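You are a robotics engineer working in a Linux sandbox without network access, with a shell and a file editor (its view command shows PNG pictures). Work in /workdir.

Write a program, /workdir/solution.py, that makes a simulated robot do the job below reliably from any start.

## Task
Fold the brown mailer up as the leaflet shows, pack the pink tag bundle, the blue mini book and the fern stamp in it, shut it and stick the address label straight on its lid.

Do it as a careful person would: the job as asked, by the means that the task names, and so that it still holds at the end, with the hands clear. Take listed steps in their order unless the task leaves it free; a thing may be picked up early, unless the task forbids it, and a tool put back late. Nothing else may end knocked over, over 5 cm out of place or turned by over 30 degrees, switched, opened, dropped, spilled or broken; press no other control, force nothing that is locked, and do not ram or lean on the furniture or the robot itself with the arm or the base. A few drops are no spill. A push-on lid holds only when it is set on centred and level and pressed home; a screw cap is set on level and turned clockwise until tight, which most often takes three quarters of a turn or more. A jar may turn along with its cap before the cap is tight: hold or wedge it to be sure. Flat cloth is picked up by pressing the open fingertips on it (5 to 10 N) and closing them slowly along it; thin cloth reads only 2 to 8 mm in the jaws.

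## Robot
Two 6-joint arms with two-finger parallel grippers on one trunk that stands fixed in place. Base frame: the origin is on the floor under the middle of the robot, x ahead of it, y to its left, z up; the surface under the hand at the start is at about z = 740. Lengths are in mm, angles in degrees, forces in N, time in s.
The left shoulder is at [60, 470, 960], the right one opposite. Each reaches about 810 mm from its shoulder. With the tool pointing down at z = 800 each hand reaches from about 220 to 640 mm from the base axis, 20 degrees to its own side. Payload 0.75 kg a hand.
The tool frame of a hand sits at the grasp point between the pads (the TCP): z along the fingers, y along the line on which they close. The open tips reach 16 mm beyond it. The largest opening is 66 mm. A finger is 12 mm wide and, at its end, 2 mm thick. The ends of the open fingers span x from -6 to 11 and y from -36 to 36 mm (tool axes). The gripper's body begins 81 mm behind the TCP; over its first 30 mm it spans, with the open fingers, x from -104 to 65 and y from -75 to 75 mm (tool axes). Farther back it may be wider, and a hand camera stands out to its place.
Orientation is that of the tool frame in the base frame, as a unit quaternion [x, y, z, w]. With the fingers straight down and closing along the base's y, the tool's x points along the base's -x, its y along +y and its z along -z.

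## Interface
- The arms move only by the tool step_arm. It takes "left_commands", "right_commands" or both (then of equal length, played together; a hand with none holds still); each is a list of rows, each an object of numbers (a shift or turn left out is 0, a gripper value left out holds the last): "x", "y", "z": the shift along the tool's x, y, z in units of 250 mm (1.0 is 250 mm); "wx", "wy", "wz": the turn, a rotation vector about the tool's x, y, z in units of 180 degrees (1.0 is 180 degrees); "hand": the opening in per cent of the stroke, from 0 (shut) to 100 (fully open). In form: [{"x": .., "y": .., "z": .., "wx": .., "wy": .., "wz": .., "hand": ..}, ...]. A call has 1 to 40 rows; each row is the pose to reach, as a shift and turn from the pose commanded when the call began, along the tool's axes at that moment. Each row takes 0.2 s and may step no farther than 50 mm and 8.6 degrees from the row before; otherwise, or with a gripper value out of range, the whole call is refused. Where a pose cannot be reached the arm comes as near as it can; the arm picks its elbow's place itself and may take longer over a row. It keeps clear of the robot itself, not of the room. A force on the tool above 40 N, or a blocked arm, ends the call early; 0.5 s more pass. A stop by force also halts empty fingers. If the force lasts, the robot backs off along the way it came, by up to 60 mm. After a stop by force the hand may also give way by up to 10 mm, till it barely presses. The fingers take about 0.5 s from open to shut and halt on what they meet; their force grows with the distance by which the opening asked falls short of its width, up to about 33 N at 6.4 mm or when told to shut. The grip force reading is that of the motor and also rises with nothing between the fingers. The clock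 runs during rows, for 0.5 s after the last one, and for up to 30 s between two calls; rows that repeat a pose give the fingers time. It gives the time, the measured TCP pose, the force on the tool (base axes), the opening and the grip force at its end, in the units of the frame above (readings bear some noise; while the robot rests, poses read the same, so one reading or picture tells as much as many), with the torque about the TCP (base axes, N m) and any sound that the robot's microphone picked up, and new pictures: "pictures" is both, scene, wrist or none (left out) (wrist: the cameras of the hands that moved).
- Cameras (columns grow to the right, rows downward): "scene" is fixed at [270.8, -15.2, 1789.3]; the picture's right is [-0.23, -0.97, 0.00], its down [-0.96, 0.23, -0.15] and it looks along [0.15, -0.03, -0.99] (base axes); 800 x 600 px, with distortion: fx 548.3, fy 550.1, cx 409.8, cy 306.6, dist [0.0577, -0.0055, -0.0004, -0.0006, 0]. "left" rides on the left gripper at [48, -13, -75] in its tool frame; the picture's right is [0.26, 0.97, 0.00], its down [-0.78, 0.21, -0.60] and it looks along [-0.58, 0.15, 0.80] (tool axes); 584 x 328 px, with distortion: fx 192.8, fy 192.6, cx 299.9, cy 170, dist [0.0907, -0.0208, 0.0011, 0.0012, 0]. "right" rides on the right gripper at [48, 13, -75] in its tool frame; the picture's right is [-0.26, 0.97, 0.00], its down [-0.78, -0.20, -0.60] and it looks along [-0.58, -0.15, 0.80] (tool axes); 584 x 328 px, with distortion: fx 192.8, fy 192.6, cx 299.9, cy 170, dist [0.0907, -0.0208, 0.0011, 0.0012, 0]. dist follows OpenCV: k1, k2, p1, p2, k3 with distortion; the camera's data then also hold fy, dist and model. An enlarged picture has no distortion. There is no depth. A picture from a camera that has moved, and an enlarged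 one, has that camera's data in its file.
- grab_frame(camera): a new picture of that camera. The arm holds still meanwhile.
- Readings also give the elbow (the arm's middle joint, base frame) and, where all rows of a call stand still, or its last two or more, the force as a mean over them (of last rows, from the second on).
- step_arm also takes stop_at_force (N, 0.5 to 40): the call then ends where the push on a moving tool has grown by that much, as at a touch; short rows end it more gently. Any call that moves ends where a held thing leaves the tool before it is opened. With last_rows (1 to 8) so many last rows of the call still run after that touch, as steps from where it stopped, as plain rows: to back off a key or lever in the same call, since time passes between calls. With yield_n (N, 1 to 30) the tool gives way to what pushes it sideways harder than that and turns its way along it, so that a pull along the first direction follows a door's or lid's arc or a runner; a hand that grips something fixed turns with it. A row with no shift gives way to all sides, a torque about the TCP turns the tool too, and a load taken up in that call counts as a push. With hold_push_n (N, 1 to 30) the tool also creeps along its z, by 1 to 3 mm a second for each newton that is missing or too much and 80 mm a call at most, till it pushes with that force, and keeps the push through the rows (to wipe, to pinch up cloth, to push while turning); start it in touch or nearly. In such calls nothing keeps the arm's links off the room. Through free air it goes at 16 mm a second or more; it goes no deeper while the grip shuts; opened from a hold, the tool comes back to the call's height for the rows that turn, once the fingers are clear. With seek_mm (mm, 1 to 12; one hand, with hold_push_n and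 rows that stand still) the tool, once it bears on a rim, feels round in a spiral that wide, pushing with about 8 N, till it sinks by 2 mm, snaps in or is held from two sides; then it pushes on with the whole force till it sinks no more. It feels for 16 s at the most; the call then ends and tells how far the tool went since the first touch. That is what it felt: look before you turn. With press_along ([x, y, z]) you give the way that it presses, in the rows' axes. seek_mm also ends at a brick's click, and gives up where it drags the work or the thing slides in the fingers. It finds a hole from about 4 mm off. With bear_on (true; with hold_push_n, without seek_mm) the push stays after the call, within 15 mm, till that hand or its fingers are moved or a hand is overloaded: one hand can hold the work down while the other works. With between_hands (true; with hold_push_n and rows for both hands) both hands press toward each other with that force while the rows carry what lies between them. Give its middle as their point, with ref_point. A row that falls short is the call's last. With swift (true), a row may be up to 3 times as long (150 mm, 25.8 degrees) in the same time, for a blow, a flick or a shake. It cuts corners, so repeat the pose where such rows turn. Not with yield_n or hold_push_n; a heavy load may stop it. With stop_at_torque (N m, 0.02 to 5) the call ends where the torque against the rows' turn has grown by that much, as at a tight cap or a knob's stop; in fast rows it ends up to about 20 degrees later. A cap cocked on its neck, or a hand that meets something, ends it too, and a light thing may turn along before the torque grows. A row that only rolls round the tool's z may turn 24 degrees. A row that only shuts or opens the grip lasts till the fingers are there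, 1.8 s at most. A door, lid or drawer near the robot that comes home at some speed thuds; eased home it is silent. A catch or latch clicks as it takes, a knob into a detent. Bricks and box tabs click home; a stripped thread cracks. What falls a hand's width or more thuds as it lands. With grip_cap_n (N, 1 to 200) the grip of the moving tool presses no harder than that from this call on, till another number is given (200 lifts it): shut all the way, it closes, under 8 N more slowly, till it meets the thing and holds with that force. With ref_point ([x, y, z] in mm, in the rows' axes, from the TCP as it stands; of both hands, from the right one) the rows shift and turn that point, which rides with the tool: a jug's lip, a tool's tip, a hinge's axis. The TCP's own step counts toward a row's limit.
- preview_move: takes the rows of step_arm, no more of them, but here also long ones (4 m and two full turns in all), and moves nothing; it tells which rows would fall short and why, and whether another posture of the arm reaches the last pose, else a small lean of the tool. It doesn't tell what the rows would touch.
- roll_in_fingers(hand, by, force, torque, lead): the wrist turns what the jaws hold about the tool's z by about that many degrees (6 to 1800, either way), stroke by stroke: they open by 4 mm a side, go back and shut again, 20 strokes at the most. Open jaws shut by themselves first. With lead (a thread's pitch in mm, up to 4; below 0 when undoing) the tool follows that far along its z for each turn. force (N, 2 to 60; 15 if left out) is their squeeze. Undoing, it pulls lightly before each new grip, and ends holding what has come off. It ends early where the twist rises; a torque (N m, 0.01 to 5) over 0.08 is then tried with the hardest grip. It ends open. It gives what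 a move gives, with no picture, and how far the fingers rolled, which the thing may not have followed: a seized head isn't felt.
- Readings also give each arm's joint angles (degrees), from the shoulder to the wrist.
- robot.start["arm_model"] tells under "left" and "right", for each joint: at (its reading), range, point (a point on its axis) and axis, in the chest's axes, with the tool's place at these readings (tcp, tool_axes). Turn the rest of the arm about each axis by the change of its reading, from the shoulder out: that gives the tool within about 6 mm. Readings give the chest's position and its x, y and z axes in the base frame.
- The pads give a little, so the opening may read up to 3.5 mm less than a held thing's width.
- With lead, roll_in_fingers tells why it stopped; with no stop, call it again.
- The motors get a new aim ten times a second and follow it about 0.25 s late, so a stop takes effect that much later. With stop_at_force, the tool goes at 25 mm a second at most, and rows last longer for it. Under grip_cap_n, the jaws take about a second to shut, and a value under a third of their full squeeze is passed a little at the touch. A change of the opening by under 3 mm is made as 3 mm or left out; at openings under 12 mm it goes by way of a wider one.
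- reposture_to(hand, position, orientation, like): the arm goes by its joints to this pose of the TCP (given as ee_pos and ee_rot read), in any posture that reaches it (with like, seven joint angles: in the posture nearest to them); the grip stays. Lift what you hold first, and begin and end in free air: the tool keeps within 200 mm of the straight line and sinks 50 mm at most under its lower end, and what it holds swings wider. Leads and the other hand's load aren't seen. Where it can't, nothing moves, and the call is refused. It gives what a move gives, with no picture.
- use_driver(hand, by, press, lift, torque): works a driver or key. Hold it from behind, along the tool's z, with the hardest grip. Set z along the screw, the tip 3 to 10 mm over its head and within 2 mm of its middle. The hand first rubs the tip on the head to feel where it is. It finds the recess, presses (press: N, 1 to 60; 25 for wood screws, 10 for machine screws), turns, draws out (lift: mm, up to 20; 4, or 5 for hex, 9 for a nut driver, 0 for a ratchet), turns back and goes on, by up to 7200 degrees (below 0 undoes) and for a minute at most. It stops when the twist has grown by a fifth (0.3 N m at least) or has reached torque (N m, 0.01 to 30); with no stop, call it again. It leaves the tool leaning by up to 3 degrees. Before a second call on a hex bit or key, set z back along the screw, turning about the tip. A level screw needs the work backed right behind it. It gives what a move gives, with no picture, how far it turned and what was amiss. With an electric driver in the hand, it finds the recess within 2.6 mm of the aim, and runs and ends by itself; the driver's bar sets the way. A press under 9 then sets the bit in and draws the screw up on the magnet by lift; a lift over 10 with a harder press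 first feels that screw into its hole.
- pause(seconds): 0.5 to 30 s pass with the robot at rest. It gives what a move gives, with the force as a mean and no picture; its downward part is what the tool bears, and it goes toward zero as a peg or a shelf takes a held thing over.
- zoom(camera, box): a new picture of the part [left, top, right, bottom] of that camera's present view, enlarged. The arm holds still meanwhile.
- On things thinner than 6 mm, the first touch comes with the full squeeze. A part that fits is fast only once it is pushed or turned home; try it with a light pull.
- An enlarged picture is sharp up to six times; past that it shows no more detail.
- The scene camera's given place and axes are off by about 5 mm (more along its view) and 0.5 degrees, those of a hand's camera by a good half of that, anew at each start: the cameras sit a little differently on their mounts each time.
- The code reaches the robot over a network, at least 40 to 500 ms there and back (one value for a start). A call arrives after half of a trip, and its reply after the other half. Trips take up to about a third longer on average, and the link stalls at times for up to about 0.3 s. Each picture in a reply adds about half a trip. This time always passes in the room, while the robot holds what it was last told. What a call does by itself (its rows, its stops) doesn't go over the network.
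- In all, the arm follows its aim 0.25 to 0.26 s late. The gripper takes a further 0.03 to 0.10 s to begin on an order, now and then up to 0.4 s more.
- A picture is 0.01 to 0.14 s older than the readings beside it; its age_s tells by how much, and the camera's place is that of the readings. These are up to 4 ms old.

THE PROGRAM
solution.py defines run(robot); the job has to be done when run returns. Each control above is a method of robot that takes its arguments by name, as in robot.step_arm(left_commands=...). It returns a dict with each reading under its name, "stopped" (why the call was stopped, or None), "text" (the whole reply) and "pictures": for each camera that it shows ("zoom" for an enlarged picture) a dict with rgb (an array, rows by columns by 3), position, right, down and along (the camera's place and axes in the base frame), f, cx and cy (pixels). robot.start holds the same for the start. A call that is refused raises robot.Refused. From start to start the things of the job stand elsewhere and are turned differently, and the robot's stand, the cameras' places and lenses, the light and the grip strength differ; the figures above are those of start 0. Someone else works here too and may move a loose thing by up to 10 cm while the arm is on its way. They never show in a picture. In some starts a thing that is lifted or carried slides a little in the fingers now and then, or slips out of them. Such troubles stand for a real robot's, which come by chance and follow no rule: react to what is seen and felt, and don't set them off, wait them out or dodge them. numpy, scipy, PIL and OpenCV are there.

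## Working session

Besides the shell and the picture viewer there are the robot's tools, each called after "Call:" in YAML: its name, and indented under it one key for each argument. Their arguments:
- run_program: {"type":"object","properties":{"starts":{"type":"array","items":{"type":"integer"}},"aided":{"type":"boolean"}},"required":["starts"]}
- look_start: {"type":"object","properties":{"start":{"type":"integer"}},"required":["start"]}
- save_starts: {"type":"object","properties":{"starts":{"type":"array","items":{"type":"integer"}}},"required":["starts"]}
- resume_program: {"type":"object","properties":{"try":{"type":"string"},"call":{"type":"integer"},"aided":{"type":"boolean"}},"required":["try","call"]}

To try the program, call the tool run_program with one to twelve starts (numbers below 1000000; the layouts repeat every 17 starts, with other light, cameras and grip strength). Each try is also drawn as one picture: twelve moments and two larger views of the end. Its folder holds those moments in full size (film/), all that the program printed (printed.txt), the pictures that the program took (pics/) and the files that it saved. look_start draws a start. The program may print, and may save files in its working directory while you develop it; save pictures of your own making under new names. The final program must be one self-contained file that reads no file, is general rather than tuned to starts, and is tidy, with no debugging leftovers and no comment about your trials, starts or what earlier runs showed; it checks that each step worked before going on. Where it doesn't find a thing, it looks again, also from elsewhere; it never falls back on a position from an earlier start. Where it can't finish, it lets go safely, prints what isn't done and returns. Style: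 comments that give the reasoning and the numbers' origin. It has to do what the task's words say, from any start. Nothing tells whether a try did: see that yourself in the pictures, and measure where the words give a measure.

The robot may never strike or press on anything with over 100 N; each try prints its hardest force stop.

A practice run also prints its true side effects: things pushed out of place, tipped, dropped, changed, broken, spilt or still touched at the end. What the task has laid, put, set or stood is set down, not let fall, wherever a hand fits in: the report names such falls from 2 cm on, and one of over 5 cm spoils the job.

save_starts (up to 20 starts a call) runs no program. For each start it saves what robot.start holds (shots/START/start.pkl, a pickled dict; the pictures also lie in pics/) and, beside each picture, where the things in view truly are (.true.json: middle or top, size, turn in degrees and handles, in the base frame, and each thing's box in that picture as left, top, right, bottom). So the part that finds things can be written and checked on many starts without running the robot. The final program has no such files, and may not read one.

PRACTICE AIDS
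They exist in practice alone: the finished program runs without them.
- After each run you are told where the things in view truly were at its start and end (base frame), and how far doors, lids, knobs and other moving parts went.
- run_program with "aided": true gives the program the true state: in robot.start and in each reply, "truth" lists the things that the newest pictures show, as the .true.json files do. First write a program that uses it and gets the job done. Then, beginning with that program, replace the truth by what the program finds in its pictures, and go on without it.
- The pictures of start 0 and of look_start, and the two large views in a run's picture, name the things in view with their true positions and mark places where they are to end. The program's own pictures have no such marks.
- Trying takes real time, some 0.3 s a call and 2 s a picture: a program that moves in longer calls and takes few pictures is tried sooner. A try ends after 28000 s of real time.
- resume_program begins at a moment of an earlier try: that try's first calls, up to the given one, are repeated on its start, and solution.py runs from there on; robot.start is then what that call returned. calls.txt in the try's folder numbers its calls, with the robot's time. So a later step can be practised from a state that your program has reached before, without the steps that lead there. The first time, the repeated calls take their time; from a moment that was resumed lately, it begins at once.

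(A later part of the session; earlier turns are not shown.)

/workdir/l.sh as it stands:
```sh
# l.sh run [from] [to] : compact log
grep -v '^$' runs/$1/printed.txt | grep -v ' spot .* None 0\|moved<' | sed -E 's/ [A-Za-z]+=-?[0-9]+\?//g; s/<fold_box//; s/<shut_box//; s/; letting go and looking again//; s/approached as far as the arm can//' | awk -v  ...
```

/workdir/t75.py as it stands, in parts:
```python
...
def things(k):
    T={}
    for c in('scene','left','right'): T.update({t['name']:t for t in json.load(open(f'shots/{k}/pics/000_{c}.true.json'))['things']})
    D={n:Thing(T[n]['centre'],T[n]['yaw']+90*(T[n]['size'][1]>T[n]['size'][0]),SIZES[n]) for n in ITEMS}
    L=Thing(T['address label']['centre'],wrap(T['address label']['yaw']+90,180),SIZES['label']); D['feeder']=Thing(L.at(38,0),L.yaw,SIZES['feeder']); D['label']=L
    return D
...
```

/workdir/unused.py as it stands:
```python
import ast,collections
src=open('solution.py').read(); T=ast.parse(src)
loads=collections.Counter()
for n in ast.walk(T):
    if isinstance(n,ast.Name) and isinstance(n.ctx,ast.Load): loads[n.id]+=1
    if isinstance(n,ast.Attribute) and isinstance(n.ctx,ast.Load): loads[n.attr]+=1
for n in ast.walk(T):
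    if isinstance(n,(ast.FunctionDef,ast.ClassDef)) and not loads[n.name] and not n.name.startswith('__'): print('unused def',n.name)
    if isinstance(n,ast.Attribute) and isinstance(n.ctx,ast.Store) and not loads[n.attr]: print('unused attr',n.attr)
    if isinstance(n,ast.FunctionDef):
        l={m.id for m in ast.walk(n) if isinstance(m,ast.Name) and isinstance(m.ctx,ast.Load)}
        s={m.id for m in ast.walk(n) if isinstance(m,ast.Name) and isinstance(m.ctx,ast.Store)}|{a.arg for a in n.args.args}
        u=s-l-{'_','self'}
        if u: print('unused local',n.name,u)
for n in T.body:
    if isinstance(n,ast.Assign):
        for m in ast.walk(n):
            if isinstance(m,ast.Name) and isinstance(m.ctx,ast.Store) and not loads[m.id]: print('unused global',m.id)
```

Call:
run_program:
  starts: [112,115,116,200,203,210]
  aided: true

```text
start 112: the program ran to its end; ended at 1771 s after 975 calls; force stops 0; side effects: none; picture: runs/083_start112/film.png
truly, at the start (base frame, mm): brown mailer middle [306.0, 71.0, 741.0], turned -74.0 degrees; pink tag bundle middle [478.0, 359.0, 748.0], turned -87.0 degrees; brown mailer inside top [310.0, 72.0, 743.0], turned -74.0 degrees; blue mini book middle [577.0, 381.0, 748.0], turned -126.0 degrees; fern stamp middle [377.0, 342.0, 748.0], turned 160.0 degrees; address label middle [474.0, -335.0, 815.0], turned -61.0 degrees; brown mailer right outer wall middle [342.0, -54.0, 741.0], turned to 0.0 degrees (shut 90.0, open 0.0); brown mailer right wall top middle [353.0, -92.0, 741.0], turned to 0.0 degrees (shut 90.0, open 0.0); brown mailer right inner wall middle [364.0, -130.0, 741.0], turned to 0.0 degrees (shut 90.0, open 0.0); brown mailer right back ear middle [432.0, -15.0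, 741.0], turned to 0.0 degrees (shut 90.0, open 0.0); brown mailer right front ear middle [246.0, -69.0, 741.0], turned to -0.0 degrees (shut 90.0, open 0.0); brown mailer back wall middle [401.0, 98.0, 741.0], turned to -0.0 degrees (shut 90.0, open 0.0); brown mailer front wall middle [212.0, 44.0, 741.0], turned to 0.0 degrees (shut 90.0, open 0.0); brown mailer left inner wall middle [248.0, 272.0, 741.0], turned to 0.0 degrees (shut 90.0, open 0.0); brown mailer left back ear middle [367.0, 211.0, 741.0], turned to 0.0 degrees (shut 90.0, open 0.0); brown mailer left wall top middle [259.0, 234.0, 741.0], turned to 0.0 degrees (shut 90.0, open 0.0)
truly, at the end (base frame, mm): brown mailer middle [376.0, -25.0, 741.0], turned -91.0 degrees; pink tag bundle middle [378.0, -27.0, 751.0], turned 179.0 degrees; brown mailer inside top [380.0, -25.0, 743.0], turned -91.0 degrees; fern stamp middle [376.0, -24.0, 784.0], turned 1.0 degrees; address label middle [376.0, -45.0, 814.0], turned -91.0 degrees; brown mailer right wall top middle [375.0, -115.0, 815.0], turned to 81.7 degrees (shut 90.0, open 0.0); label feeder middle [507.0, -316.0, 777.0], turned -61.0 degrees; brown mailer left wall top middle [377.0, 65.0, 815.0], turned to 81.0 degrees (shut 90.0, open 0.0); brown mailer right front ear middle [341.0, -114.0, 777.0], turned to 89.6 degrees (shut 90.0, open 0.0); brown mailer right outer wall middle [375.0, -118.0, 778.0], turned to 89.7 degrees (shut 90.0, open 0.0); brown mailer left front ear middle [343.0, 66.0, 777.0], turned to 89.6 degrees (shut 90.0, open 0.0); brown mailer right inner wall middle [375.0, -111.0, 780.0], turned to 97.7 degrees (shut 90.0, open 0.0); brown mailer left outer wall middle [377.0, 69.0, 778.0], turned to 89.7 degrees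 (shut 90.0, open 0.0); brown mailer right lid wing middle [376.0, -102.0, 785.0], turned to 100.1 degrees (shut 90.0, open 0.0); brown mailer left inner wall middle [377.0, 62.0, 780.0], turned to 98.4 degrees (shut 90.0, open 0.0); brown mailer right back ear middle [408.0, -115.0, 776.0], turned to 89.6 degrees (shut 90.0, open 0.0)
truly, parts that move: brown mailer right outer wall turns from 90 (shut) to 0 (open) degrees: 0 at the start, -1.4 to 90.6 on the way, 89.7 at the end; brown mailer right wall top turns from 90 (shut) to 0 (open) degrees: 0 at the start, -1.2 to 98.3 on the way, 81.7 at the end; brown mailer right inner wall turns from 90 (shut) to 0 (open) degrees: 0 at the start, 0 to 105.8 on the way, 97.7 at the end; brown mailer right back ear turns from 90 (shut) to 0 (open) degrees: 0 at the start, -15.2 to 150.3 on the way, 89.6 at the end; brown mailer right front ear turns from 90 (shut) to 0 (open) degrees: -0 at the start, -34 to 143.4 on the way, 89.6 at the end; brown mailer back wall turns from 90 (shut) to 0 (open) degrees: -0 at the start, -0 to 149.2 on the way, 90.7 at the end; brown mailer front wall turns from 90 (shut) to 0 (open) degrees: 0 at the start, 0 to 148.5 on the way, 89.4 at the end; brown mailer left inner wall turns from 90 (shut) to 0 (open) degrees: 0 at the start, -0.1 to 109.6 on the way, 98.4 at the end

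start 115: the program ran to its end; ended at 1716 s after 983 calls; force stops 0; side effects: none; picture: runs/083_start115/film.png
truly, at the start (base frame, mm): brown mailer middle [314.0, -11.0, 741.0], turned -112.0 degrees; pink tag bundle middle [476.0, 330.0, 748.0], turned -91.0 degrees; brown mailer inside top [317.0, -13.0, 743.0], turned -112.0 degrees; blue mini book middle [546.0, 354.0, 748.0], turned -86.0 degrees; fern stamp middle [371.0, 286.0, 748.0], turned -13.0 degrees; address label middle [408.0, -386.0, 815.0], turned -73.0 degrees; brown mailer back wall middle [405.0, -48.0, 741.0], turned to -0.0 degrees (shut 90.0, open 0.0); brown mailer right back ear middle [360.0, -157.0, 741.0], turned to 0.0 degrees (shut 90.0, open 0.0); brown mailer right outer wall middle [265.0, -132.0, 741.0], turned to 0.0 degrees (shut 90.0, open 0.0); brown mailer front wall middle [223.0, 25.0, 741.0], turned to 0.0 degrees (shut 90.0, open 0.0); brown mailer left back ear middle [447.0, 62.0, 741.0], turned to 0.0 degrees (shut 90.0, open 0.0); brown mailer lid middle [494.0, -84.0, 741.0], turned to -0.0 degrees (shut 90.0, open 0.0); brown mailer left outer wall middle [362.0, 109.0, 741.0], turned to 0.0 degrees (shut 90.0, open 0.0); brown mailer right wall top middle [250.0, -169.0, 741.0], turned to 0.0 degrees (shut 90.0, open 0.0); brown mailer right front ear middle [180.0, -84.0, 741.0], turned to -0.0 degrees (shut 90.0, open 0.0); brown mailer right lid wing middle [453.0, -185.0, 741.0], turned to 0.0 degrees (shut 90.0, open 0.0)
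truly, at the end (base frame, mm): brown mailer middle [372.0, -18.0, 741.0], turned -88.0 degrees; pink tag bundle middle [373.0, -17.0, 751.0], turned -179.0 degrees; brown mailer inside top [376.0, -18.0, 743.0], turned -88.0 degrees; blue mini book middle [373.0, -18.0, 767.0], turned -178.0 degrees; fern stamp middle [374.0, -15.0, 784.0], turned -178.0 degrees; address label middle [373.0, -39.0, 814.0], turned -88.0 degrees; label feeder middle [445.0, -374.0, 777.0], turned -73.0 degrees; brown mailer right wall top middle [375.0, -108.0, 815.0], turned to 81.7 degrees (shut 90.0, open 0.0); brown mailer left wall top middle [368.0, 72.0, 815.0], turned to 81.1 degrees (shut 90.0, open 0.0); brown mailer right front ear middle [341.0, -109.0, 777.0], turned to 89.6 degrees (shut 90.0, open 0.0); brown mailer right outer wall middle [376.0, -111.0, 778.0], turned to 89.7 degrees (shut 90.0, open 0.0); brown mailer left outer wall middle [368.0, 75.0, 778.0], turned to 89.7 degrees (shut 90.0, open 0.0); brown mailer left front ear middle [334.0, 71.0, 777.0], turned to 89.6 degrees (shut 90.0, open 0.0); brown mailer right inner wall middle [375.0, -104.0, 780.0], turned to 97.7 degrees (shut 90.0, open 0.0); brown mailer left inner wall middle [369.0, 68.0, 780.0], turned to 98.3 degrees (shut 90.0, open 0.0); brown mailer right lid wing middle [376.0, -95.0, 785.0], turned to 99.8 degrees (shut 90.0, open 0.0)
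truly, parts that move: brown mailer back wall turns from 90 (shut) to 0 (open) degrees: -0 at the start, -0 to 148.1 on the way, 90.7 at the end; brown mailer right back ear turns from 90 (shut) to 0 (open) degrees: 0 at the start, -27.8 to 149.8 on the way, 89.6 at the end; brown mailer right outer wall turns from 90 (shut) to 0 (open) degrees: 0 at the start, -0.3 to 90.4 on the way, 89.7 at the end; brown mailer front wall turns from 90 (shut) to 0 (open) degrees: 0 at the start, 0 to 150.3 on the way, 89.4 at the end; brown mailer left back ear turns from 90 (shut) to 0 (open) degrees: 0 at the start, -13.1 to 149.4 on the way, 89.6 at the end; brown mailer lid turns from 90 (shut) to 0 (open) degrees: -0 at the start, -3.4 to 91.5 on the way, 91.5 at the end; brown mailer left outer wall turns from 90 (shut) to 0 (open) degrees: 0 at the start, -0.1 to 92.8 on the way, 89.7 at the end; brown mailer right wall top turns from 90 (shut) to 0 (open) degrees: 0 at the start, -1.3 to 98.2 on the way, 81.7 at the end

start 116: the program ran to its end; ended at 1733 s after 977 calls; force stops 0; side effects: none; picture: runs/083_start116/film.png
truly, at the start (base frame, mm): brown mailer middle [291.0, -12.0, 741.0], turned -109.0 degrees; pink tag bundle middle [418.0, 371.0, 748.0], turned 78.0 degrees; brown mailer inside top [295.0, -13.0, 743.0], turned -109.0 degrees; blue mini book middle [528.0, 382.0, 748.0], turned -106.0 degrees; fern stamp middle [305.0, 393.0, 748.0], turned 147.0 degrees; address label middle [356.0, -355.0, 815.0], turned -91.0 degrees; brown mailer back wall middle [383.0, -44.0, 741.0], turned to -0.0 degrees (shut 90.0, open 0.0); brown mailer right back ear middle [343.0, -155.0, 741.0], turned to 0.0 degrees (shut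 90.0, open 0.0); brown mailer right outer wall middle [248.0, -135.0, 741.0], turned to 0.0 degrees (shut 90.0, open 0.0); brown mailer lid middle [474.0, -76.0, 741.0], turned to -0.0 degrees (shut 90.0, open 0.0); brown mailer right lid wing middle [439.0, -179.0, 741.0], turned to 0.0 degrees (shut 90.0, open 0.0); brown mailer right wall top middle [235.0, -173.0, 741.0], turned to 0.0 degrees (shut 90.0, open 0.0); brown mailer left back ear middle [421.0, 67.0, 741.0], turned to 0.0 degrees (shut 90.0, open 0.0); brown mailer front wall middle [198.0, 20.0, 741.0], turned to 0.0 degrees (shut 90.0, open 0.0); brown mailer left outer wall middle [333.0, 111.0, 741.0], turned to 0.0 degrees (shut 90.0, open 0.0); brown mailer right front ear middle [161.0, -92.0, 741.0], turned to -0.0 degrees (shut 90.0, open 0.0)
truly, at the end (base frame, mm): brown mailer middle [368.0, -21.0, 741.0], turned -87.0 degrees; pink tag bundle middle [370.0, -20.0, 751.0], turned 3.0 degrees; brown mailer inside top [372.0, -21.0, 743.0], turned -87.0 degrees; blue mini book middle [374.0, -20.0, 767.0], turned -177.0 degrees; fern stamp middle [372.0, -21.0, 784.0], turned 2.0 degrees; address label middle [370.0, -41.0, 814.0], turned -87.0 degrees; label feeder middle [394.0, -356.0, 777.0], turned -91.0 degrees; brown mailer right wall top middle [373.0, -111.0, 815.0], turned to 80.7 degrees (shut 90.0, open 0.0); brown mailer left wall top middle [364.0, 69.0, 815.0], turned to 80.2 degrees (shut 90.0, open 0.0); brown mailer right front ear middle [339.0, -113.0, 777.0], turned to 89.6 degrees (shut 90.0, open 0.0); brown mailer right outer wall middle [373.0, -114.0, 778.0], turned to 89.7 degrees (shut 90.0, open 0.0); brown mailer right inner wall middle [373.0, -107.0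, 780.0], turned to 98.6 degrees (shut 90.0, open 0.0); brown mailer left outer wall middle [364.0, 72.0, 778.0], turned to 89.7 degrees (shut 90.0, open 0.0); brown mailer left front ear middle [330.0, 67.0, 777.0], turned to 89.6 degrees (shut 90.0, open 0.0); brown mailer right lid wing middle [374.0, -98.0, 785.0], turned to 100.3 degrees (shut 90.0, open 0.0); brown mailer left inner wall middle [364.0, 65.0, 780.0], turned to 99.2 degrees (shut 90.0, open 0.0)
truly, parts that move: brown mailer back wall turns from 90 (shut) to 0 (open) degrees: -0 at the start, -0 to 148.5 on the way, 90.7 at the end; brown mailer right back ear turns from 90 (shut) to 0 (open) degrees: 0 at the start, -13.7 to 150.4 on the way, 89.6 at the end; brown mailer right outer wall turns from 90 (shut) to 0 (open) degrees: 0 at the start, -0.9 to 90.4 on the way, 89.7 at the end; brown mailer lid turns from 90 (shut) to 0 (open) degrees: -0 at the start, -3.7 to 91.5 on the way, 91.5 at the end; brown mailer right lid wing turns from 90 (shut) to 0 (open) degrees: 0 at the start, -0.2 to 172 on the way, 100.3 at the end; brown mailer right wall top turns from 90 (shut) to 0 (open) degrees: 0 at the start, -1 to 98.2 on the way, 80.7 at the end; brown mailer left back ear turns from 90 (shut) to 0 (open) degrees: 0 at the start, -29.3 to 151.2 on the way, 89.6 at the end; brown mailer front wall turns from 90 (shut) to 0 (open) degrees: 0 at the start, 0 to 153.3 on the way, 89.4 at the end

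start 200: the program ran to its end; ended at 1670 s after 947 calls; force stops 0; side effects: none; picture: runs/083_start200/film.png
truly, at the start (base frame, mm): brown mailer middle [314.0, -12.0, 741.0], turned -112.0 degrees; pink tag bundle middle [476.0, 329.0, 748.0], turned -91.0 degrees; brown mailer inside top [317.0, -13.0, 743.0], turned -112.0 degrees; blue mini book middle [547.0, 353.0, 748.0], turned -86.0 degrees; fern stamp middle [371.0, 286.0, 748.0], turned -13.0 degrees; address label middle [408.0, -386.0, 815.0], turned -73.0 degrees; brown mailer left inner wall middle [392.0, 182.0, 741.0], turned to 0.0 degrees (shut 90.0, open 0.0); brown mailer left wall top middle [377.0, 146.0, 741.0], turned to 0.0 degrees (shut 90.0, open 0.0); brown mailer front wall middle [223.0, 25.0, 741.0], turned to 0.0 degrees (shut 90.0, open 0.0); brown mailer right outer wall middle [265.0, -132.0, 741.0], turned to 0.0 degrees (shut 90.0, open 0.0); brown mailer right front ear middle [180.0, -85.0, 741.0], turned to -0.0 degrees (shut 90.0, open 0.0); brown mailer back wall middle [405.0, -48.0, 741.0], turned to -0.0 degrees (shut 90.0, open 0.0); brown mailer right wall top middle [250.0, -169.0, 741.0], turned to 0.0 degrees (shut 90.0, open 0.0); brown mailer right back ear middle [360.0, -157.0, 741.0], turned to 0.0 degrees (shut 90.0, open 0.0); brown mailer left outer wall middle [362.0, 109.0, 741.0], turned to 0.0 degrees (shut 90.0, open 0.0); brown mailer right inner wall middle [236.0, -205.0, 741.0], turned to 0.0 degrees (shut 90.0, open 0.0)
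truly, at the end (base frame, mm): brown mailer middle [364.0, -29.0, 741.0], turned -88.0 degrees; brown mailer inside top [368.0, -28.0, 743.0], turned -88.0 degrees; blue mini book middle [367.0, -29.0, 767.0], turned -177.0 degrees; fern stamp middle [374.0, -29.0, 784.0], turned -178.0 degrees; address label middle [365.0, -51.0, 814.0], turned -88.0 degrees; label feeder middle [445.0, -375.0, 777.0], turned -73.0 degrees; brown mailer right wall top middle [367.0, -119.0, 815.0], turned to 81.5 degrees (shut 90.0, open 0.0); brown mailer left wall top middle [361.0, 62.0, 815.0], turned to 81.4 degrees (shut 90.0, open 0.0); brown mailer right front ear middle [333.0, -120.0, 777.0], turned to 89.6 degrees (shut 90.0, open 0.0); brown mailer right outer wall middle [367.0, -122.0, 778.0], turned to 89.7 degrees (shut 90.0, open 0.0); brown mailer right inner wall middle [367.0, -115.0, 780.0], turned to 97.8 degrees (shut 90.0, open 0.0); brown mailer right lid wing middle [368.0, -106.0, 785.0], turned to 100.4 degrees (shut 90.0, open 0.0); brown mailer left outer wall middle [361.0, 65.0, 778.0], turned to 89.7 degrees (shut 90.0, open 0.0); brown mailer right back ear middle [400.0, -118.0, 776.0], turned to 89.6 degrees (shut 90.0, open 0.0); brown mailer left front ear middle [327.0, 60.0, 777.0], turned to 89.6 degrees (shut 90.0, open 0.0); brown mailer left inner wall middle [361.0, 58.0, 780.0], turned to 98.0 degrees (shut 90.0, open 0.0)
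truly, parts that move: brown mailer left inner wall turns from 90 (shut) to 0 (open) degrees: 0 at the start, -0.1 to 109.2 on the way, 98 at the end; brown mailer left wall top turns from 90 (shut) to 0 (open) degrees: 0 at the start, -0.9 to 95.2 on the way, 81.4 at the end; brown mailer front wall turns from 90 (shut) to 0 (open) degrees: 0 at the start, 0 to 149.9 on the way, 89.4 at the end; brown mailer right outer wall turns from 90 (shut) to 0 (open) degrees: 0 at the start, -1.2 to 90.6 on the way, 89.7 at the end; brown mailer right front ear turns from 90 (shut) to 0 (open) degrees: -0 at the start, -39.7 to 143.2 on the way, 89.6 at the end; brown mailer back wall turns from 90 (shut) to 0 (open) degrees: -0 at the start, -0 to 149 on the way, 90.7 at the end; brown mailer right wall top turns from 90 (shut) to 0 (open) degrees: 0 at the start, -0.9 to 98.3 on the way, 81.5 at the end; brown mailer right back ear turns from 90 (shut) to 0 (open) degrees: 0 at the start, -31.5 to 150.7 on the way, 89.6 at the end

start 203: the program ran to its end; ended at 1708 s after 959 calls; force stops 0; side effects: none; picture: runs/083_start203/film.png
truly, at the start (base frame, mm): brown mailer middle [332.0, -29.0, 741.0], turned -87.0 degrees; pink tag bundle middle [447.0, 400.0, 748.0], turned -108.0 degrees; brown mailer inside top [336.0, -29.0, 743.0], turned -87.0 degrees; blue mini book middle [540.0, 340.0, 748.0], turned 75.0 degrees; fern stamp middle [297.0, 290.0, 748.0], turned -36.0 degrees; address label middle [380.0, -379.0, 815.0], turned -65.0 degrees; brown mailer left inner wall middle [319.0, 180.0, 741.0], turned to 0.0 degrees (shut 90.0, open 0.0); brown mailer left wall top middle [322.0, 141.0, 741.0], turned to 0.0 degrees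 (shut 90.0, open 0.0); brown mailer left outer wall middle [324.0, 101.0, 741.0], turned to 0.0 degrees (shut 90.0, open 0.0); brown mailer left back ear middle [421.0, 94.0, 741.0], turned to 0.0 degrees (shut 90.0, open 0.0); brown mailer right outer wall middle [339.0, -159.0, 741.0], turned to 0.0 degrees (shut 90.0, open 0.0); brown mailer right wall top middle [342.0, -199.0, 741.0], turned to 0.0 degrees (shut 90.0, open 0.0); brown mailer right back ear middle [435.0, -141.0, 741.0], turned to 0.0 degrees (shut 90.0, open 0.0); brown mailer back wall middle [430.0, -23.0, 741.0], turned to -0.0 degrees (shut 90.0, open 0.0); brown mailer right front ear middle [242.0, -152.0, 741.0], turned to -0.0 degrees (shut 90.0, open 0.0); brown mailer front wall middle [234.0, -35.0, 741.0], turned to 0.0 degrees (shut 90.0, open 0.0)
truly, at the end (base frame, mm): brown mailer middle [369.0, -31.0, 741.0], turned -91.0 degrees; pink tag bundle middle [371.0, -30.0, 751.0], turned 179.0 degrees; brown mailer inside top [373.0, -31.0, 743.0], turned -91.0 degrees; blue mini book middle [372.0, -30.0, 767.0], turned -2.0 degrees; fern stamp middle [376.0, -29.0, 784.0], turned 179.0 degrees; address label middle [367.0, -51.0, 814.0], turned -91.0 degrees; label feeder middle [414.0, -363.0, 777.0], turned -65.0 degrees; brown mailer right wall top middle [367.0, -121.0, 815.0], turned to 82.5 degrees (shut 90.0, open 0.0); brown mailer left wall top middle [371.0, 59.0, 815.0], turned to 82.6 degrees (shut 90.0, open 0.0); brown mailer right front ear middle [333.0, -120.0, 777.0], turned to 89.6 degrees (shut 90.0, open 0.0); brown mailer right outer wall middle [367.0, -124.0, 778.0], turned to 89.7 degrees (shut 90.0, open 0.0); brown mailer right inner wall middle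 [367.0, -117.0, 779.0], turned to 96.9 degrees (shut 90.0, open 0.0); brown mailer left front ear middle [337.0, 60.0, 777.0], turned to 89.6 degrees (shut 90.0, open 0.0); brown mailer right lid wing middle [369.0, -108.0, 785.0], turned to 100.3 degrees (shut 90.0, open 0.0); brown mailer left outer wall middle [371.0, 62.0, 778.0], turned to 89.7 degrees (shut 90.0, open 0.0); brown mailer right back ear middle [400.0, -122.0, 776.0], turned to 89.6 degrees (shut 90.0, open 0.0)
truly, parts that move: brown mailer left inner wall turns from 90 (shut) to 0 (open) degrees: 0 at the start, -0.1 to 109.5 on the way, 96.8 at the end; brown mailer left wall top turns from 90 (shut) to 0 (open) degrees: 0 at the start, -0.1 to 94.4 on the way, 82.6 at the end; brown mailer left outer wall turns from 90 (shut) to 0 (open) degrees: 0 at the start, 0 to 92.4 on the way, 89.7 at the end; brown mailer left back ear turns from 90 (shut) to 0 (open) degrees: 0 at the start, -15.3 to 147.7 on the way, 89.6 at the end; brown mailer right outer wall turns from 90 (shut) to 0 (open) degrees: 0 at the start, -1.4 to 90.4 on the way, 89.7 at the end; brown mailer right wall top turns from 90 (shut) to 0 (open) degrees: 0 at the start, -1.2 to 98.2 on the way, 82.5 at the end; brown mailer right back ear turns from 90 (shut) to 0 (open) degrees: 0 at the start, -32.3 to 149.7 on the way, 89.6 at the end; brown mailer back wall turns from 90 (shut) to 0 (open) degrees: -0 at the start, -0 to 149.3 on the way, 90.7 at the end

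start 210: the program ran to its end; ended at 1948 s after 1014 calls; force stops 0; side effects: none; picture: runs/083_start210/film.png
truly, at the start (base frame, mm): brown mailer middle [317.0, 68.0, 741.0], turned -85.0 degrees; pink tag bundle middle [465.0, 350.0, 748.0], turned -93.0 degrees; brown mailer inside top [321.0, 69.0, 743.0], turned -85.0 degrees; blue mini book middle [562.0, 365.0, 748.0], turned -102.0 degrees; fern stamp middle [355.0, 401.0, 748.0], turned 43.0 degrees; address label middle [463.0, -277.0, 815.0], turned -118.0 degrees; brown mailer right outer wall middle [329.0, -61.0, 741.0], turned to 0.0 degrees (shut 90.0, open 0.0); brown mailer right back ear middle [424.0, -41.0, 741.0], turned to 0.0 degrees (shut 90.0, open 0.0); brown mailer right wall top middle [332.0, -101.0, 741.0], turned to 0.0 degrees (shut 90.0, open 0.0); brown mailer back wall middle [415.0, 77.0, 741.0], turned to -0.0 degrees (shut 90.0, open 0.0); brown mailer right inner wall middle [336.0, -140.0, 741.0], turned to 0.0 degrees (shut 90.0, open 0.0); brown mailer right front ear middle [231.0, -57.0, 741.0], turned to -0.0 degrees (shut 90.0, open 0.0); brown mailer front wall middle [220.0, 60.0, 741.0], turned to 0.0 degrees (shut 90.0, open 0.0); brown mailer right lid wing middle [521.0, -24.0, 741.0], turned to 0.0 degrees (shut 90.0, open 0.0); brown mailer lid middle [511.0, 85.0, 741.0], turned to -0.0 degrees (shut 90.0, open 0.0); brown mailer left back ear middle [403.0, 194.0, 741.0], turned to 0.0 degrees (shut 90.0, open 0.0)
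truly, at the end (base frame, mm): brown mailer middle [383.0, -25.0, 741.0], turned -90.0 degrees; brown mailer inside top [387.0, -25.0, 743.0], turned -90.0 degrees; blue mini book middle [387.0, -24.0, 767.0], turned 180.0 degrees; fern stamp middle [384.0, -23.0, 784.0], turned -1.0 degrees; address label middle [382.0, -46.0, 814.0], turned -90.0 degrees; label feeder middle [496.0, -295.0, 777.0], turned -118.0 degrees; brown mailer right wall top middle [382.0, -115.0, 815.0], turned to 81.7 degrees (shut 90.0, open 0.0); brown mailer left wall top middle [383.0, 65.0, 815.0], turned to 82.3 degrees (shut 90.0, open 0.0); brown mailer right front ear middle [348.0, -115.0, 777.0], turned to 89.6 degrees (shut 90.0, open 0.0); brown mailer right outer wall middle [382.0, -119.0, 778.0], turned to 89.7 degrees (shut 90.0, open 0.0); brown mailer left front ear middle [349.0, 65.0, 777.0], turned to 89.6 degrees (shut 90.0, open 0.0); brown mailer left outer wall middle [383.0, 68.0, 778.0], turned to 89.7 degrees (shut 90.0, open 0.0); brown mailer right inner wall middle [382.0, -112.0, 780.0], turned to 97.7 degrees (shut 90.0, open 0.0); brown mailer right lid wing middle [384.0, -102.0, 785.0], turned to 100.6 degrees (shut 90.0, open 0.0); brown mailer left inner wall middle [383.0, 61.0, 779.0], turned to 97.1 degrees (shut 90.0, open 0.0); brown mailer left lid wing middle [384.0, 52.0, 785.0], turned to 100.1 degrees (shut 90.0, open 0.0)
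truly, parts that move: brown mailer right outer wall turns from 90 (shut) to 0 (open) degrees: 0 at the start, -0.1 to 90.6 on the way, 89.7 at the end; brown mailer right back ear turns from 90 (shut) to 0 (open) degrees: 0 at the start, -27.3 to 149.8 on the way, 89.6 at the end; brown mailer right wall top turns from 90 (shut) to 0 (open) degrees: 0 at the start, -1 to 98.3 on the way, 81.7 at the end; brown mailer back wall turns from 90 (shut) to 0 (open) degrees: -0 at the start, -0 to 154 on the way, 90.7 at the end; brown mailer right inner wall turns from 90 (shut) to 0 (open) degrees: 0 at the start, 0 to 106 on the way, 97.7 at the end; brown mailer right front ear turns from 90 (shut) to 0 (open) degrees: -0 at the start, -44.5 to 140.8 on the way, 89.6 at the end; brown mailer front wall turns from 90 (shut) to 0 (open) degrees: 0 at the start, 0 to 151.1 on the way, 89.4 at the end; brown mailer right lid wing turns from 90 (shut) to 0 (open) degrees: 0 at the start, -0.2 to 172 on the way, 100.6 at the end
```

```bash
cd /workdir; R=$(ls runs | tail -1 | cut -c1-3); echo $R; for s in 112 115 116 200 203 210; do echo == $s; sh l.sh ${R}_start$s | grep -E "spot (pink|blue|fern)|grip [3-9][0-9]|not between|left the tool|has moved|landed|Stopped|CRASH|straight|labelled" | grep -v NOTE | sed "s/array//g; s/[][(),']//g; s/  */ /g" | cut -c1-90; done
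```

```text
083
== 112
676 spot pink tag bundle l 0.67 479. 358. 748. -87 err 2. 0. 0. 0
681 spot pink tag bundle l 0.65 478. 358. 748. -86 err 1. 0. 0. 1
 684 grip 49.6 miss 0.2 0.5 -1.2
685 spot pink tag bundle l 0.70 478. 359. 747. 94 err 1. 2. -1. 1
707 spot blue mini book l 0.72 577. 380. 748. 52 err 1. 0. 0. -2
712 spot blue mini book l 0.71 577. 380. 748. 52 err 1. 0. 0. -2
 721 grip 53.6 miss -0.2 0.6 -0.6
722 spot blue mini book l 0.71 577. 381. 747. 56 err 2. 1. -1. 2
744 spot fern stamp l 0.59 376. 340. 748. -19 err 0. -1. 0. 1
749 spot fern stamp l 0.21 None None
the fern stamp has moved
762 spot fern stamp l 0.59 406. 268. 748. -15 err 1. -1. 0. 3
767 spot fern stamp l 0.42 405. 268. 748. -20 err 0. -0. 0. -2
 774 grip 39.6 miss -0.7 -1. -1.8
775 spot fern stamp l 0.36 405. 265. 747. 159 err -0. -1. -2. -2
The label lies 0 degrees off straight.
The mailer is folded packed shut and labelled.
== 115
706 spot pink tag bundle l 0.64 476. 329. 748. -91 err 1. -1. 0. 0
711 spot pink tag bundle l 0.64 476. 328. 748. -89 err 1. -2. 0. 2
 715 grip 49.7 miss -0.3 0.8 -2.3
716 spot pink tag bundle l 0.69 475. 328. 746. 91 err 2. -1. -2. 1
737 spot blue mini book l 0.72 547. 353. 748. -85 err 2. -2. 0. 1
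742 spot blue mini book l 0.71 547. 353. 748. -85 err 2. -2. 0. 1
 749 grip 53.5 miss -1.4 0.4 1.3
750 spot blue mini book l 0.68 544. 354. 749. 91 err 1. -1. 1. -4
773 spot fern stamp l 0.49 372. 284. 748. -15 err 3. -2. 0. -2
778 spot fern stamp l 0.41 373. 283. 748. -15 err 3. -3. 0. -2
 785 grip 39.5 miss -1.1 -1.1 -1.3
786 spot fern stamp l 0.15 None None
The label lies 0 degrees off straight.
The mailer is folded packed shut and labelled.
== 116
699 spot pink tag bundle l 0.69 421. 370. 748. 78 err -2. 0. 0. 0
701 spot pink tag bundle l 0.69 421. 370. 748. 78 err -2. 0. 0. 0
 704 grip 49.5 miss -1.2 1.1 -1.7
705 spot pink tag bundle l 0.71 419. 370. 746. 78 err -1. -0. -2. 0
728 spot blue mini book l 0.72 532. 380. 748. 74 err -1. -0. 0. 0
732 spot blue mini book l 0.73 532. 380. 748. 74 err -1. -0. 0. 0
 737 grip 53.4 miss -0.1 -1.4 0.8
738 spot blue mini book l 0.68 532. 381. 749. 70 err -1. 2. 1. -4
760 spot fern stamp l 0.56 308. 391. 748. -33 err -2. -1. 0. 0
762 spot fern stamp l 0.63 307. 392. 748. -33 err -2. -1. 0. 0
 767 grip 39.6 miss 1.3 -0.6 -0.3
768 spot fern stamp l 0.64 307. 391. 748. 148 err -3. -1. -1. 1
The label lies 0 degrees off straight.
The mailer is folded packed shut and labelled.
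== 200
649 spot pink tag bundle l 0.66 476. 329. 748. -91 err 1. -1. 0. 0
653 spot pink tag bundle l 0.66 476. 329. 748. -89 err 1. -1. 0. 2
 662 grip 49.9 miss -0.6 -1. -0.8
663 spot pink tag bundle l 0.70 476. 330. 747. 91 err 2. 0. -1. 1
686 spot blue mini book l 0.73 546. 354. 748. -86 err 0. -1. 0. 0
691 spot blue mini book l 0.72 546. 354. 748. -86 err 0. -1. 0. 0
 697 grip 53.6 miss -0.8 2.3 -0.9
698 spot blue mini book l 0.72 546. 353. 747. 94 err 2. -1. -1. 0
720 spot fern stamp l 0.49 377. 284. 748. -12 err 7. -3. 0. 1
724 spot fern stamp l 0.22 None None
the fern stamp has moved
737 spot fern stamp l 0.48 378. 284. 748. -12 err 8. -3. 0. 1
742 spot fern stamp l 0.21 None None
 748 grip 39.4 miss 0.4 1.6 1. 
749 spot fern stamp l 0.07 None None
The label lies 0 degrees off straight.
The mailer is folded packed shut and labelled.
== 203
664 spot pink tag bundle l 0.64 441. 405. 748. 73 err 3. -1. 0. 0
669 spot pink tag bundle l 0.22 None None
the pink tag bundle has moved
682 spot pink tag bundle l 0.63 491. 433. 748. 72 err 3. -0. 0. -1
687 spot pink tag bundle l 0.60 491. 433. 748. 75 err 3. -0. 0. 2
 696 grip 49.6 miss -1.1 -1.4 -0.1
697 spot pink tag bundle l 0.66 490. 434. 748. 71 err 3. 1. -0. -3
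718 spot blue mini book l 0.71 535. 345. 748. 75 err 3. -2. 0. -1
720 spot blue mini book l 0.68 535. 345. 748. 78 err 3. -2. 0. 2
 727 grip 53.6 miss -1.6 0.3 -0.5
728 spot blue mini book l 0.68 532. 346. 747. 74 err 3. -1. -1. -3
750 spot fern stamp l 0.59 292. 291. 748. -37 err 3. -3. 0. -2
752 spot fern stamp l 0.58 293. 290. 748. -37 err 3. -3. 0. -2
 756 grip 39.6 miss 1.4 -2.5 1.7
757 spot fern stamp l 0.56 290. 289. 750. 143 err 2. -3. 1. 0
The label lies 0 degrees off straight.
The mailer is folded packed shut and labelled.
== 210
699 spot pink tag bundle l 0.69 460. 348. 748. 87 err 1. -0. 0. 0
704 spot pink tag bundle l 0.68 460. 348. 748. 87 err 1. -0. 0. 0
 711 grip 49.5 miss 1.8 0.3 2.1
712 spot pink tag bundle l 0.64 462. 351. 750. 84 err -0. 3. 2. -3
735 spot blue mini book l 0.73 557. 362. 748. 78 err 1. -1. 0. 0
740 spot blue mini book l 0.73 557. 362. 748. 78 err 1. -1. 0. 0
 746 grip 53.4 miss 0.9 -0.7 1.9
747 spot blue mini book l 0.68 559. 362. 750. 74 err 1. 0. 2. -4
770 spot fern stamp l 0.63 351. 399. 748. 42 err 2. 0. 0. -1
773 spot fern stamp l 0.61 351. 399. 748. 43 err 2. 0. 0. 0
 780 grip 39.4 miss -0.9 -0.1 -0.3
781 spot fern stamp l 0.07 None None
stopped in row 5 left hand: the held thing left the tool; the commanded pose is now the me
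795 spot fern stamp l 0.60 350. 400. 748. 42 err 1. 0. 0. 1
800 spot fern stamp l 0.59 351. 399. 748. 42 err 2. -1. 0. 1
 806 grip 39.4 miss -0.1 -0. -0.1
807 spot fern stamp l 0.07 None None
The label lies 0 degrees off straight.
The mailer is folded packed shut and labelled.
```

```bash
cd /workdir && cat src/*.py > solution.py && python3 unused.py; awk 'length>120' solution.py | wc -l; python3 -m py_compile solution.py && cp solution.py old/final_084.py && mkdir -p old/src_084 && cp src/*.py old/src_084/; grep -n -i -E "truth|open\(|pickle|debug|trial|run [0-9]|start [0-9]" solution.py
```

```text
unused def run
0
426:        """How near the hand is to the platform, in truth or as the robot reckons it from its readings."""
```

Call:
run_program:
  starts: [297,298,299,300,301,302,303,304,305,306,307,308]

```text
start 297: the program ran to its end; ended at 1747 s after 1016 calls; force stops 0; side effects: none; picture: runs/084_start297/film.png
truly, at the start (base frame, mm): brown mailer middle [266.0, 2.0, 741.0], turned -117.0 degrees; pink tag bundle middle [432.0, 343.0, 748.0], turned -98.0 degrees; brown mailer inside top [270.0, 0.0, 743.0], turned -117.0 degrees; blue mini book middle [527.0, 372.0, 748.0], turned 157.0 degrees; fern stamp middle [359.0, 321.0, 748.0], turned -77.0 degrees; address label middle [412.0, -326.0, 815.0], turned -81.0 degrees; brown mailer back wall middle [354.0, -43.0, 741.0], turned to -0.0 degrees (shut 90.0, open 0.0); brown mailer right back ear middle [299.0, -147.0, 741.0], turned to 0.0 degrees (shut 90.0, open 0.0); brown mailer lid middle [440.0, -87.0, 741.0], turned to -0.0 degrees (shut 90.0, open 0.0); brown mailer right lid wing middle [390.0, -184.0, 741.0], turned to 0.0 degrees (shut 90.0, open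 0.0); brown mailer right outer wall middle [207.0, -114.0, 741.0], turned to 0.0 degrees (shut 90.0, open 0.0); brown mailer left back ear middle [406.0, 63.0, 741.0], turned to 0.0 degrees (shut 90.0, open 0.0); brown mailer left lid wing middle [489.0, 11.0, 741.0], turned to 0.0 degrees (shut 90.0, open 0.0); brown mailer right wall top middle [189.0, -150.0, 741.0], turned to 0.0 degrees (shut 90.0, open 0.0); brown mailer tuck flap middle [522.0, -129.0, 741.0], turned to -0.0 degrees (shut 90.0, open 0.0); brown mailer left outer wall middle [325.0, 117.0, 741.0], turned to 0.0 degrees (shut 90.0, open 0.0)
truly, at the end (base frame, mm): brown mailer middle [368.0, -14.0, 741.0], turned -90.0 degrees; pink tag bundle middle [374.0, -15.0, 751.0], turned -179.0 degrees; brown mailer inside top [372.0, -14.0, 743.0], turned -90.0 degrees; fern stamp middle [373.0, -13.0, 784.0], turned -178.0 degrees; address label middle [369.0, -37.0, 815.0], turned -90.0 degrees; label feeder middle [450.0, -320.0, 777.0], turned -81.0 degrees; brown mailer right wall top middle [368.0, -104.0, 815.0], turned to 83.9 degrees (shut 90.0, open 0.0); brown mailer left wall top middle [368.0, 76.0, 815.0], turned to 80.9 degrees (shut 90.0, open 0.0); brown mailer right front ear middle [334.0, -104.0, 777.0], turned to 89.6 degrees (shut 90.0, open 0.0); brown mailer right outer wall middle [368.0, -107.0, 778.0], turned to 89.7 degrees (shut 90.0, open 0.0); brown mailer left front ear middle [334.0, 76.0, 777.0], turned to 89.6 degrees (shut 90.0, open 0.0); brown mailer left outer wall middle [368.0, 80.0, 778.0], turned to 89.7 degrees (shut 90.0, open 0.0); brown mailer right inner wall middle [368.0, -100.0, 779.0], turned to 95.5 degrees (shut 90.0, open 0.0); brown mailer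 left inner wall middle [368.0, 73.0, 780.0], turned to 98.5 degrees (shut 90.0, open 0.0); brown mailer right lid wing middle [370.0, -91.0, 785.0], turned to 100.9 degrees (shut 90.0, open 0.0); brown mailer left lid wing middle [370.0, 63.0, 785.0], turned to 100.1 degrees (shut 90.0, open 0.0)
truly, parts that move: brown mailer back wall turns from 90 (shut) to 0 (open) degrees: -0 at the start, -0 to 148.2 on the way, 90.7 at the end; brown mailer right back ear turns from 90 (shut) to 0 (open) degrees: 0 at the start, -13.1 to 149.1 on the way, 89.6 at the end; brown mailer lid turns from 90 (shut) to 0 (open) degrees: -0 at the start, -2.9 to 91.5 on the way, 91.5 at the end; brown mailer right lid wing turns from 90 (shut) to 0 (open) degrees: 0 at the start, -0.1 to 172 on the way, 100.9 at the end; brown mailer right outer wall turns from 90 (shut) to 0 (open) degrees: 0 at the start, -0.2 to 90.5 on the way, 89.7 at the end; brown mailer left back ear turns from 90 (shut) to 0 (open) degrees: 0 at the start, -28 to 149.7 on the way, 89.6 at the end; brown mailer left lid wing turns from 90 (shut) to 0 (open) degrees: 0 at the start, -10 to 172 on the way, 100.1 at the end; brown mailer right wall top turns from 90 (shut) to 0 (open) degrees: 0 at the start, -1.3 to 98.3 on the way, 83.9 at the end
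The label lies 1 degrees off straight.
The mailer is folded, packed, shut and labelled.

start 298: the program ran to its end; ended at 1662 s after 933 calls; force stops 0; side effects: none; picture: runs/084_start298/film.png
truly, at the start (base frame, mm): brown mailer middle [366.0, -118.0, 741.0], turned -114.0 degrees; pink tag bundle middle [452.0, 308.0, 748.0], turned 137.0 degrees; brown mailer inside top [369.0, -120.0, 743.0], turned -114.0 degrees; blue mini book middle [579.0, 289.0, 748.0], turned 81.0 degrees; fern stamp middle [362.0, 216.0, 748.0], turned 84.0 degrees; address label middle [424.0, -454.0, 815.0], turned -60.0 degrees; brown mailer front wall middle [276.0, -79.0, 741.0], turned to 0.0 degrees (shut 90.0, open 0.0); brown mailer right outer wall middle [313.0, -237.0, 741.0], turned to 0.0 degrees (shut 90.0, open 0.0); brown mailer right front ear middle [230.0, -187.0, 741.0], turned to -0.0 degrees (shut 90.0, open 0.0); brown mailer back wall middle [455.0, -158.0, 741.0], turned to -0.0 degrees (shut 90.0, open 0.0); brown mailer right wall top middle [297.0, -274.0, 741.0], turned to 0.0 degrees (shut 90.0, open 0.0); brown mailer left outer wall middle [418.0, 1.0, 741.0], turned to 0.0 degrees (shut 90.0, open 0.0); brown mailer right back ear middle [407.0, -265.0, 741.0], turned to 0.0 degrees (shut 90.0, open 0.0); brown mailer left front ear middle [324.0, 28.0, 741.0], turned to -0.0 degrees (shut 90.0, open 0.0); brown mailer left back ear middle [501.0, -50.0, 741.0], turned to 0.0 degrees (shut 90.0, open 0.0); brown mailer right inner wall middle [281.0, -310.0, 741.0], turned to 0.0 degrees (shut 90.0, open 0.0)
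truly, at the end (base frame, mm): brown mailer middle [382.0, -25.0, 741.0], turned -90.0 degrees; pink tag bundle middle [386.0, -28.0, 751.0], turned 0.0 degrees; brown mailer inside top [386.0, -25.0, 743.0], turned -90.0 degrees; blue mini book middle [386.0, -24.0, 767.0], turned 0.0 degrees; fern stamp middle [385.0, -25.0, 784.0], turned 1.0 degrees; address label middle [382.0, -46.0, 814.0], turned -90.0 degrees; label feeder middle [457.0, -435.0, 777.0], turned -60.0 degrees; brown mailer right wall top middle [381.0, -116.0, 815.0], turned to 81.3 degrees (shut 90.0, open 0.0); brown mailer left wall top middle [382.0, 65.0, 815.0], turned to 80.6 degrees (shut 90.0, open 0.0); brown mailer right front ear middle [347.0, -115.0, 777.0], turned to 89.6 degrees (shut 90.0, open 0.0); brown mailer right outer wall middle [381.0, -119.0, 778.0], turned to 89.7 degrees (shut 90.0, open 0.0); brown mailer right inner wall middle [381.0, -112.0, 780.0], turned to 98.1 degrees (shut 90.0, open 0.0); brown mailer left front ear middle [348.0, 65.0, 777.0], turned to 89.6 degrees (shut 90.0, open 0.0); brown mailer right lid wing middle [383.0, -102.0, 785.0], turned to 100.3 degrees (shut 90.0, open 0.0); brown mailer left outer wall middle [382.0, 68.0, 778.0], turned to 89.7 degrees (shut 90.0, open 0.0); brown mailer right back ear middle [415.0, -116.0, 776.0], turned to 89.6 degrees (shut 90.0, open 0.0)
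truly, parts that move: brown mailer front wall turns from 90 (shut) to 0 (open) degrees: 0 at the start, 0 to 144.3 on the way, 89.4 at the end; brown mailer right outer wall turns from 90 (shut) to 0 (open) degrees: 0 at the start, 0 to 90.4 on the way, 89.7 at the end; brown mailer right front ear turns from 90 (shut) to 0 (open) degrees: -0 at the start, -21.6 to 140.7 on the way, 89.6 at the end; brown mailer back wall turns from 90 (shut) to 0 (open) degrees: -0 at the start, -0 to 149.1 on the way, 90.7 at the end; brown mailer right wall top turns from 90 (shut) to 0 (open) degrees: 0 at the start, -0.5 to 98.1 on the way, 81.3 at the end; brown mailer left outer wall turns from 90 (shut) to 0 (open) degrees: 0 at the start, -0.6 to 92.6 on the way, 89.7 at the end; brown mailer right back ear turns from 90 (shut) to 0 (open) degrees: 0 at the start, -31.5 to 151.3 on the way, 89.6 at the end; brown mailer left front ear turns from 90 (shut) to 0 (open) degrees: -0 at the start, -21.6 to 147.9 on the way, 89.6 at the end
The label lies 0 degrees off straight.
The mailer is folded, packed, shut and labelled.

start 299: the program ran to its end; ended at 1927 s after 970 calls; force stops 0; side effects: none; picture: runs/084_start299/film.png
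truly, at the start (base frame, mm): brown mailer middle [306.0, 71.0, 741.0], turned -74.0 degrees; pink tag bundle middle [478.0, 359.0, 748.0], turned -87.0 degrees; brown mailer inside top [310.0, 72.0, 743.0], turned -74.0 degrees; blue mini book middle [577.0, 381.0, 748.0], turned -126.0 degrees; fern stamp middle [377.0, 341.0, 748.0], turned 160.0 degrees; address label middle [474.0, -335.0, 815.0], turned -61.0 degrees; brown mailer right outer wall middle [342.0, -54.0, 741.0], turned to 0.0 degrees (shut 90.0, open 0.0); brown mailer right wall top middle [353.0, -93.0, 741.0], turned to 0.0 degrees (shut 90.0, open 0.0); brown mailer right back ear middle [432.0, -16.0, 741.0], turned to 0.0 degrees (shut 90.0, open 0.0); brown mailer right inner wall middle [364.0, -130.0, 741.0], turned to 0.0 degrees (shut 90.0, open 0.0); brown mailer right front ear middle [246.0, -69.0, 741.0], turned to -0.0 degrees (shut 90.0, open 0.0); brown mailer back wall middle [401.0, 98.0, 741.0], turned to -0.0 degrees (shut 90.0, open 0.0); brown mailer front wall middle [212.0, 44.0, 741.0], turned to 0.0 degrees (shut 90.0, open 0.0); brown mailer right lid wing middle [524.0, 19.0, 741.0], turned to 0.0 degrees (shut 90.0, open 0.0); brown mailer lid middle [493.0, 125.0, 741.0], turned to -0.0 degrees (shut 90.0, open 0.0); brown mailer left back ear middle [367.0, 210.0, 741.0], turned to 0.0 degrees (shut 90.0, open 0.0)
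truly, at the end (base frame, mm): brown mailer middle [368.0, -21.0, 741.0], turned -90.0 degrees; pink tag bundle middle [369.0, -20.0, 751.0], turned -180.0 degrees; brown mailer inside top [372.0, -21.0, 743.0], turned -90.0 degrees; fern stamp middle [369.0, -21.0, 784.0], turned 1.0 degrees; address label middle [369.0, -40.0, 814.0], turned -90.0 degrees; brown mailer right wall top middle [368.0, -111.0, 815.0], turned to 81.0 degrees (shut 90.0, open 0.0); brown mailer left wall top middle [368.0, 69.0, 815.0], turned to 81.1 degrees (shut 90.0, open 0.0); label feeder middle [507.0, -317.0, 777.0], turned -61.0 degrees; brown mailer right front ear middle [334.0, -112.0, 777.0], turned to 89.6 degrees (shut 90.0, open 0.0); brown mailer right outer wall middle [368.0, -115.0, 778.0], turned to 89.7 degrees (shut 90.0, open 0.0); brown mailer left front ear middle [334.0, 69.0, 777.0], turned to 89.6 degrees (shut 90.0, open 0.0); brown mailer left outer wall middle [368.0, 72.0, 778.0], turned to 89.7 degrees (shut 90.0, open 0.0); brown mailer right inner wall middle [368.0, -108.0, 780.0], turned to 98.3 degrees (shut 90.0, open 0.0); brown mailer left inner wall middle [368.0, 65.0, 780.0], turned to 98.3 degrees (shut 90.0, open 0.0); brown mailer right lid wing middle [370.0, -98.0, 785.0], turned to 100.4 degrees (shut 90.0, open 0.0); brown mailer left lid wing middle [369.0, 56.0, 785.0], turned to 100.5 degrees (shut 90.0, open 0.0)
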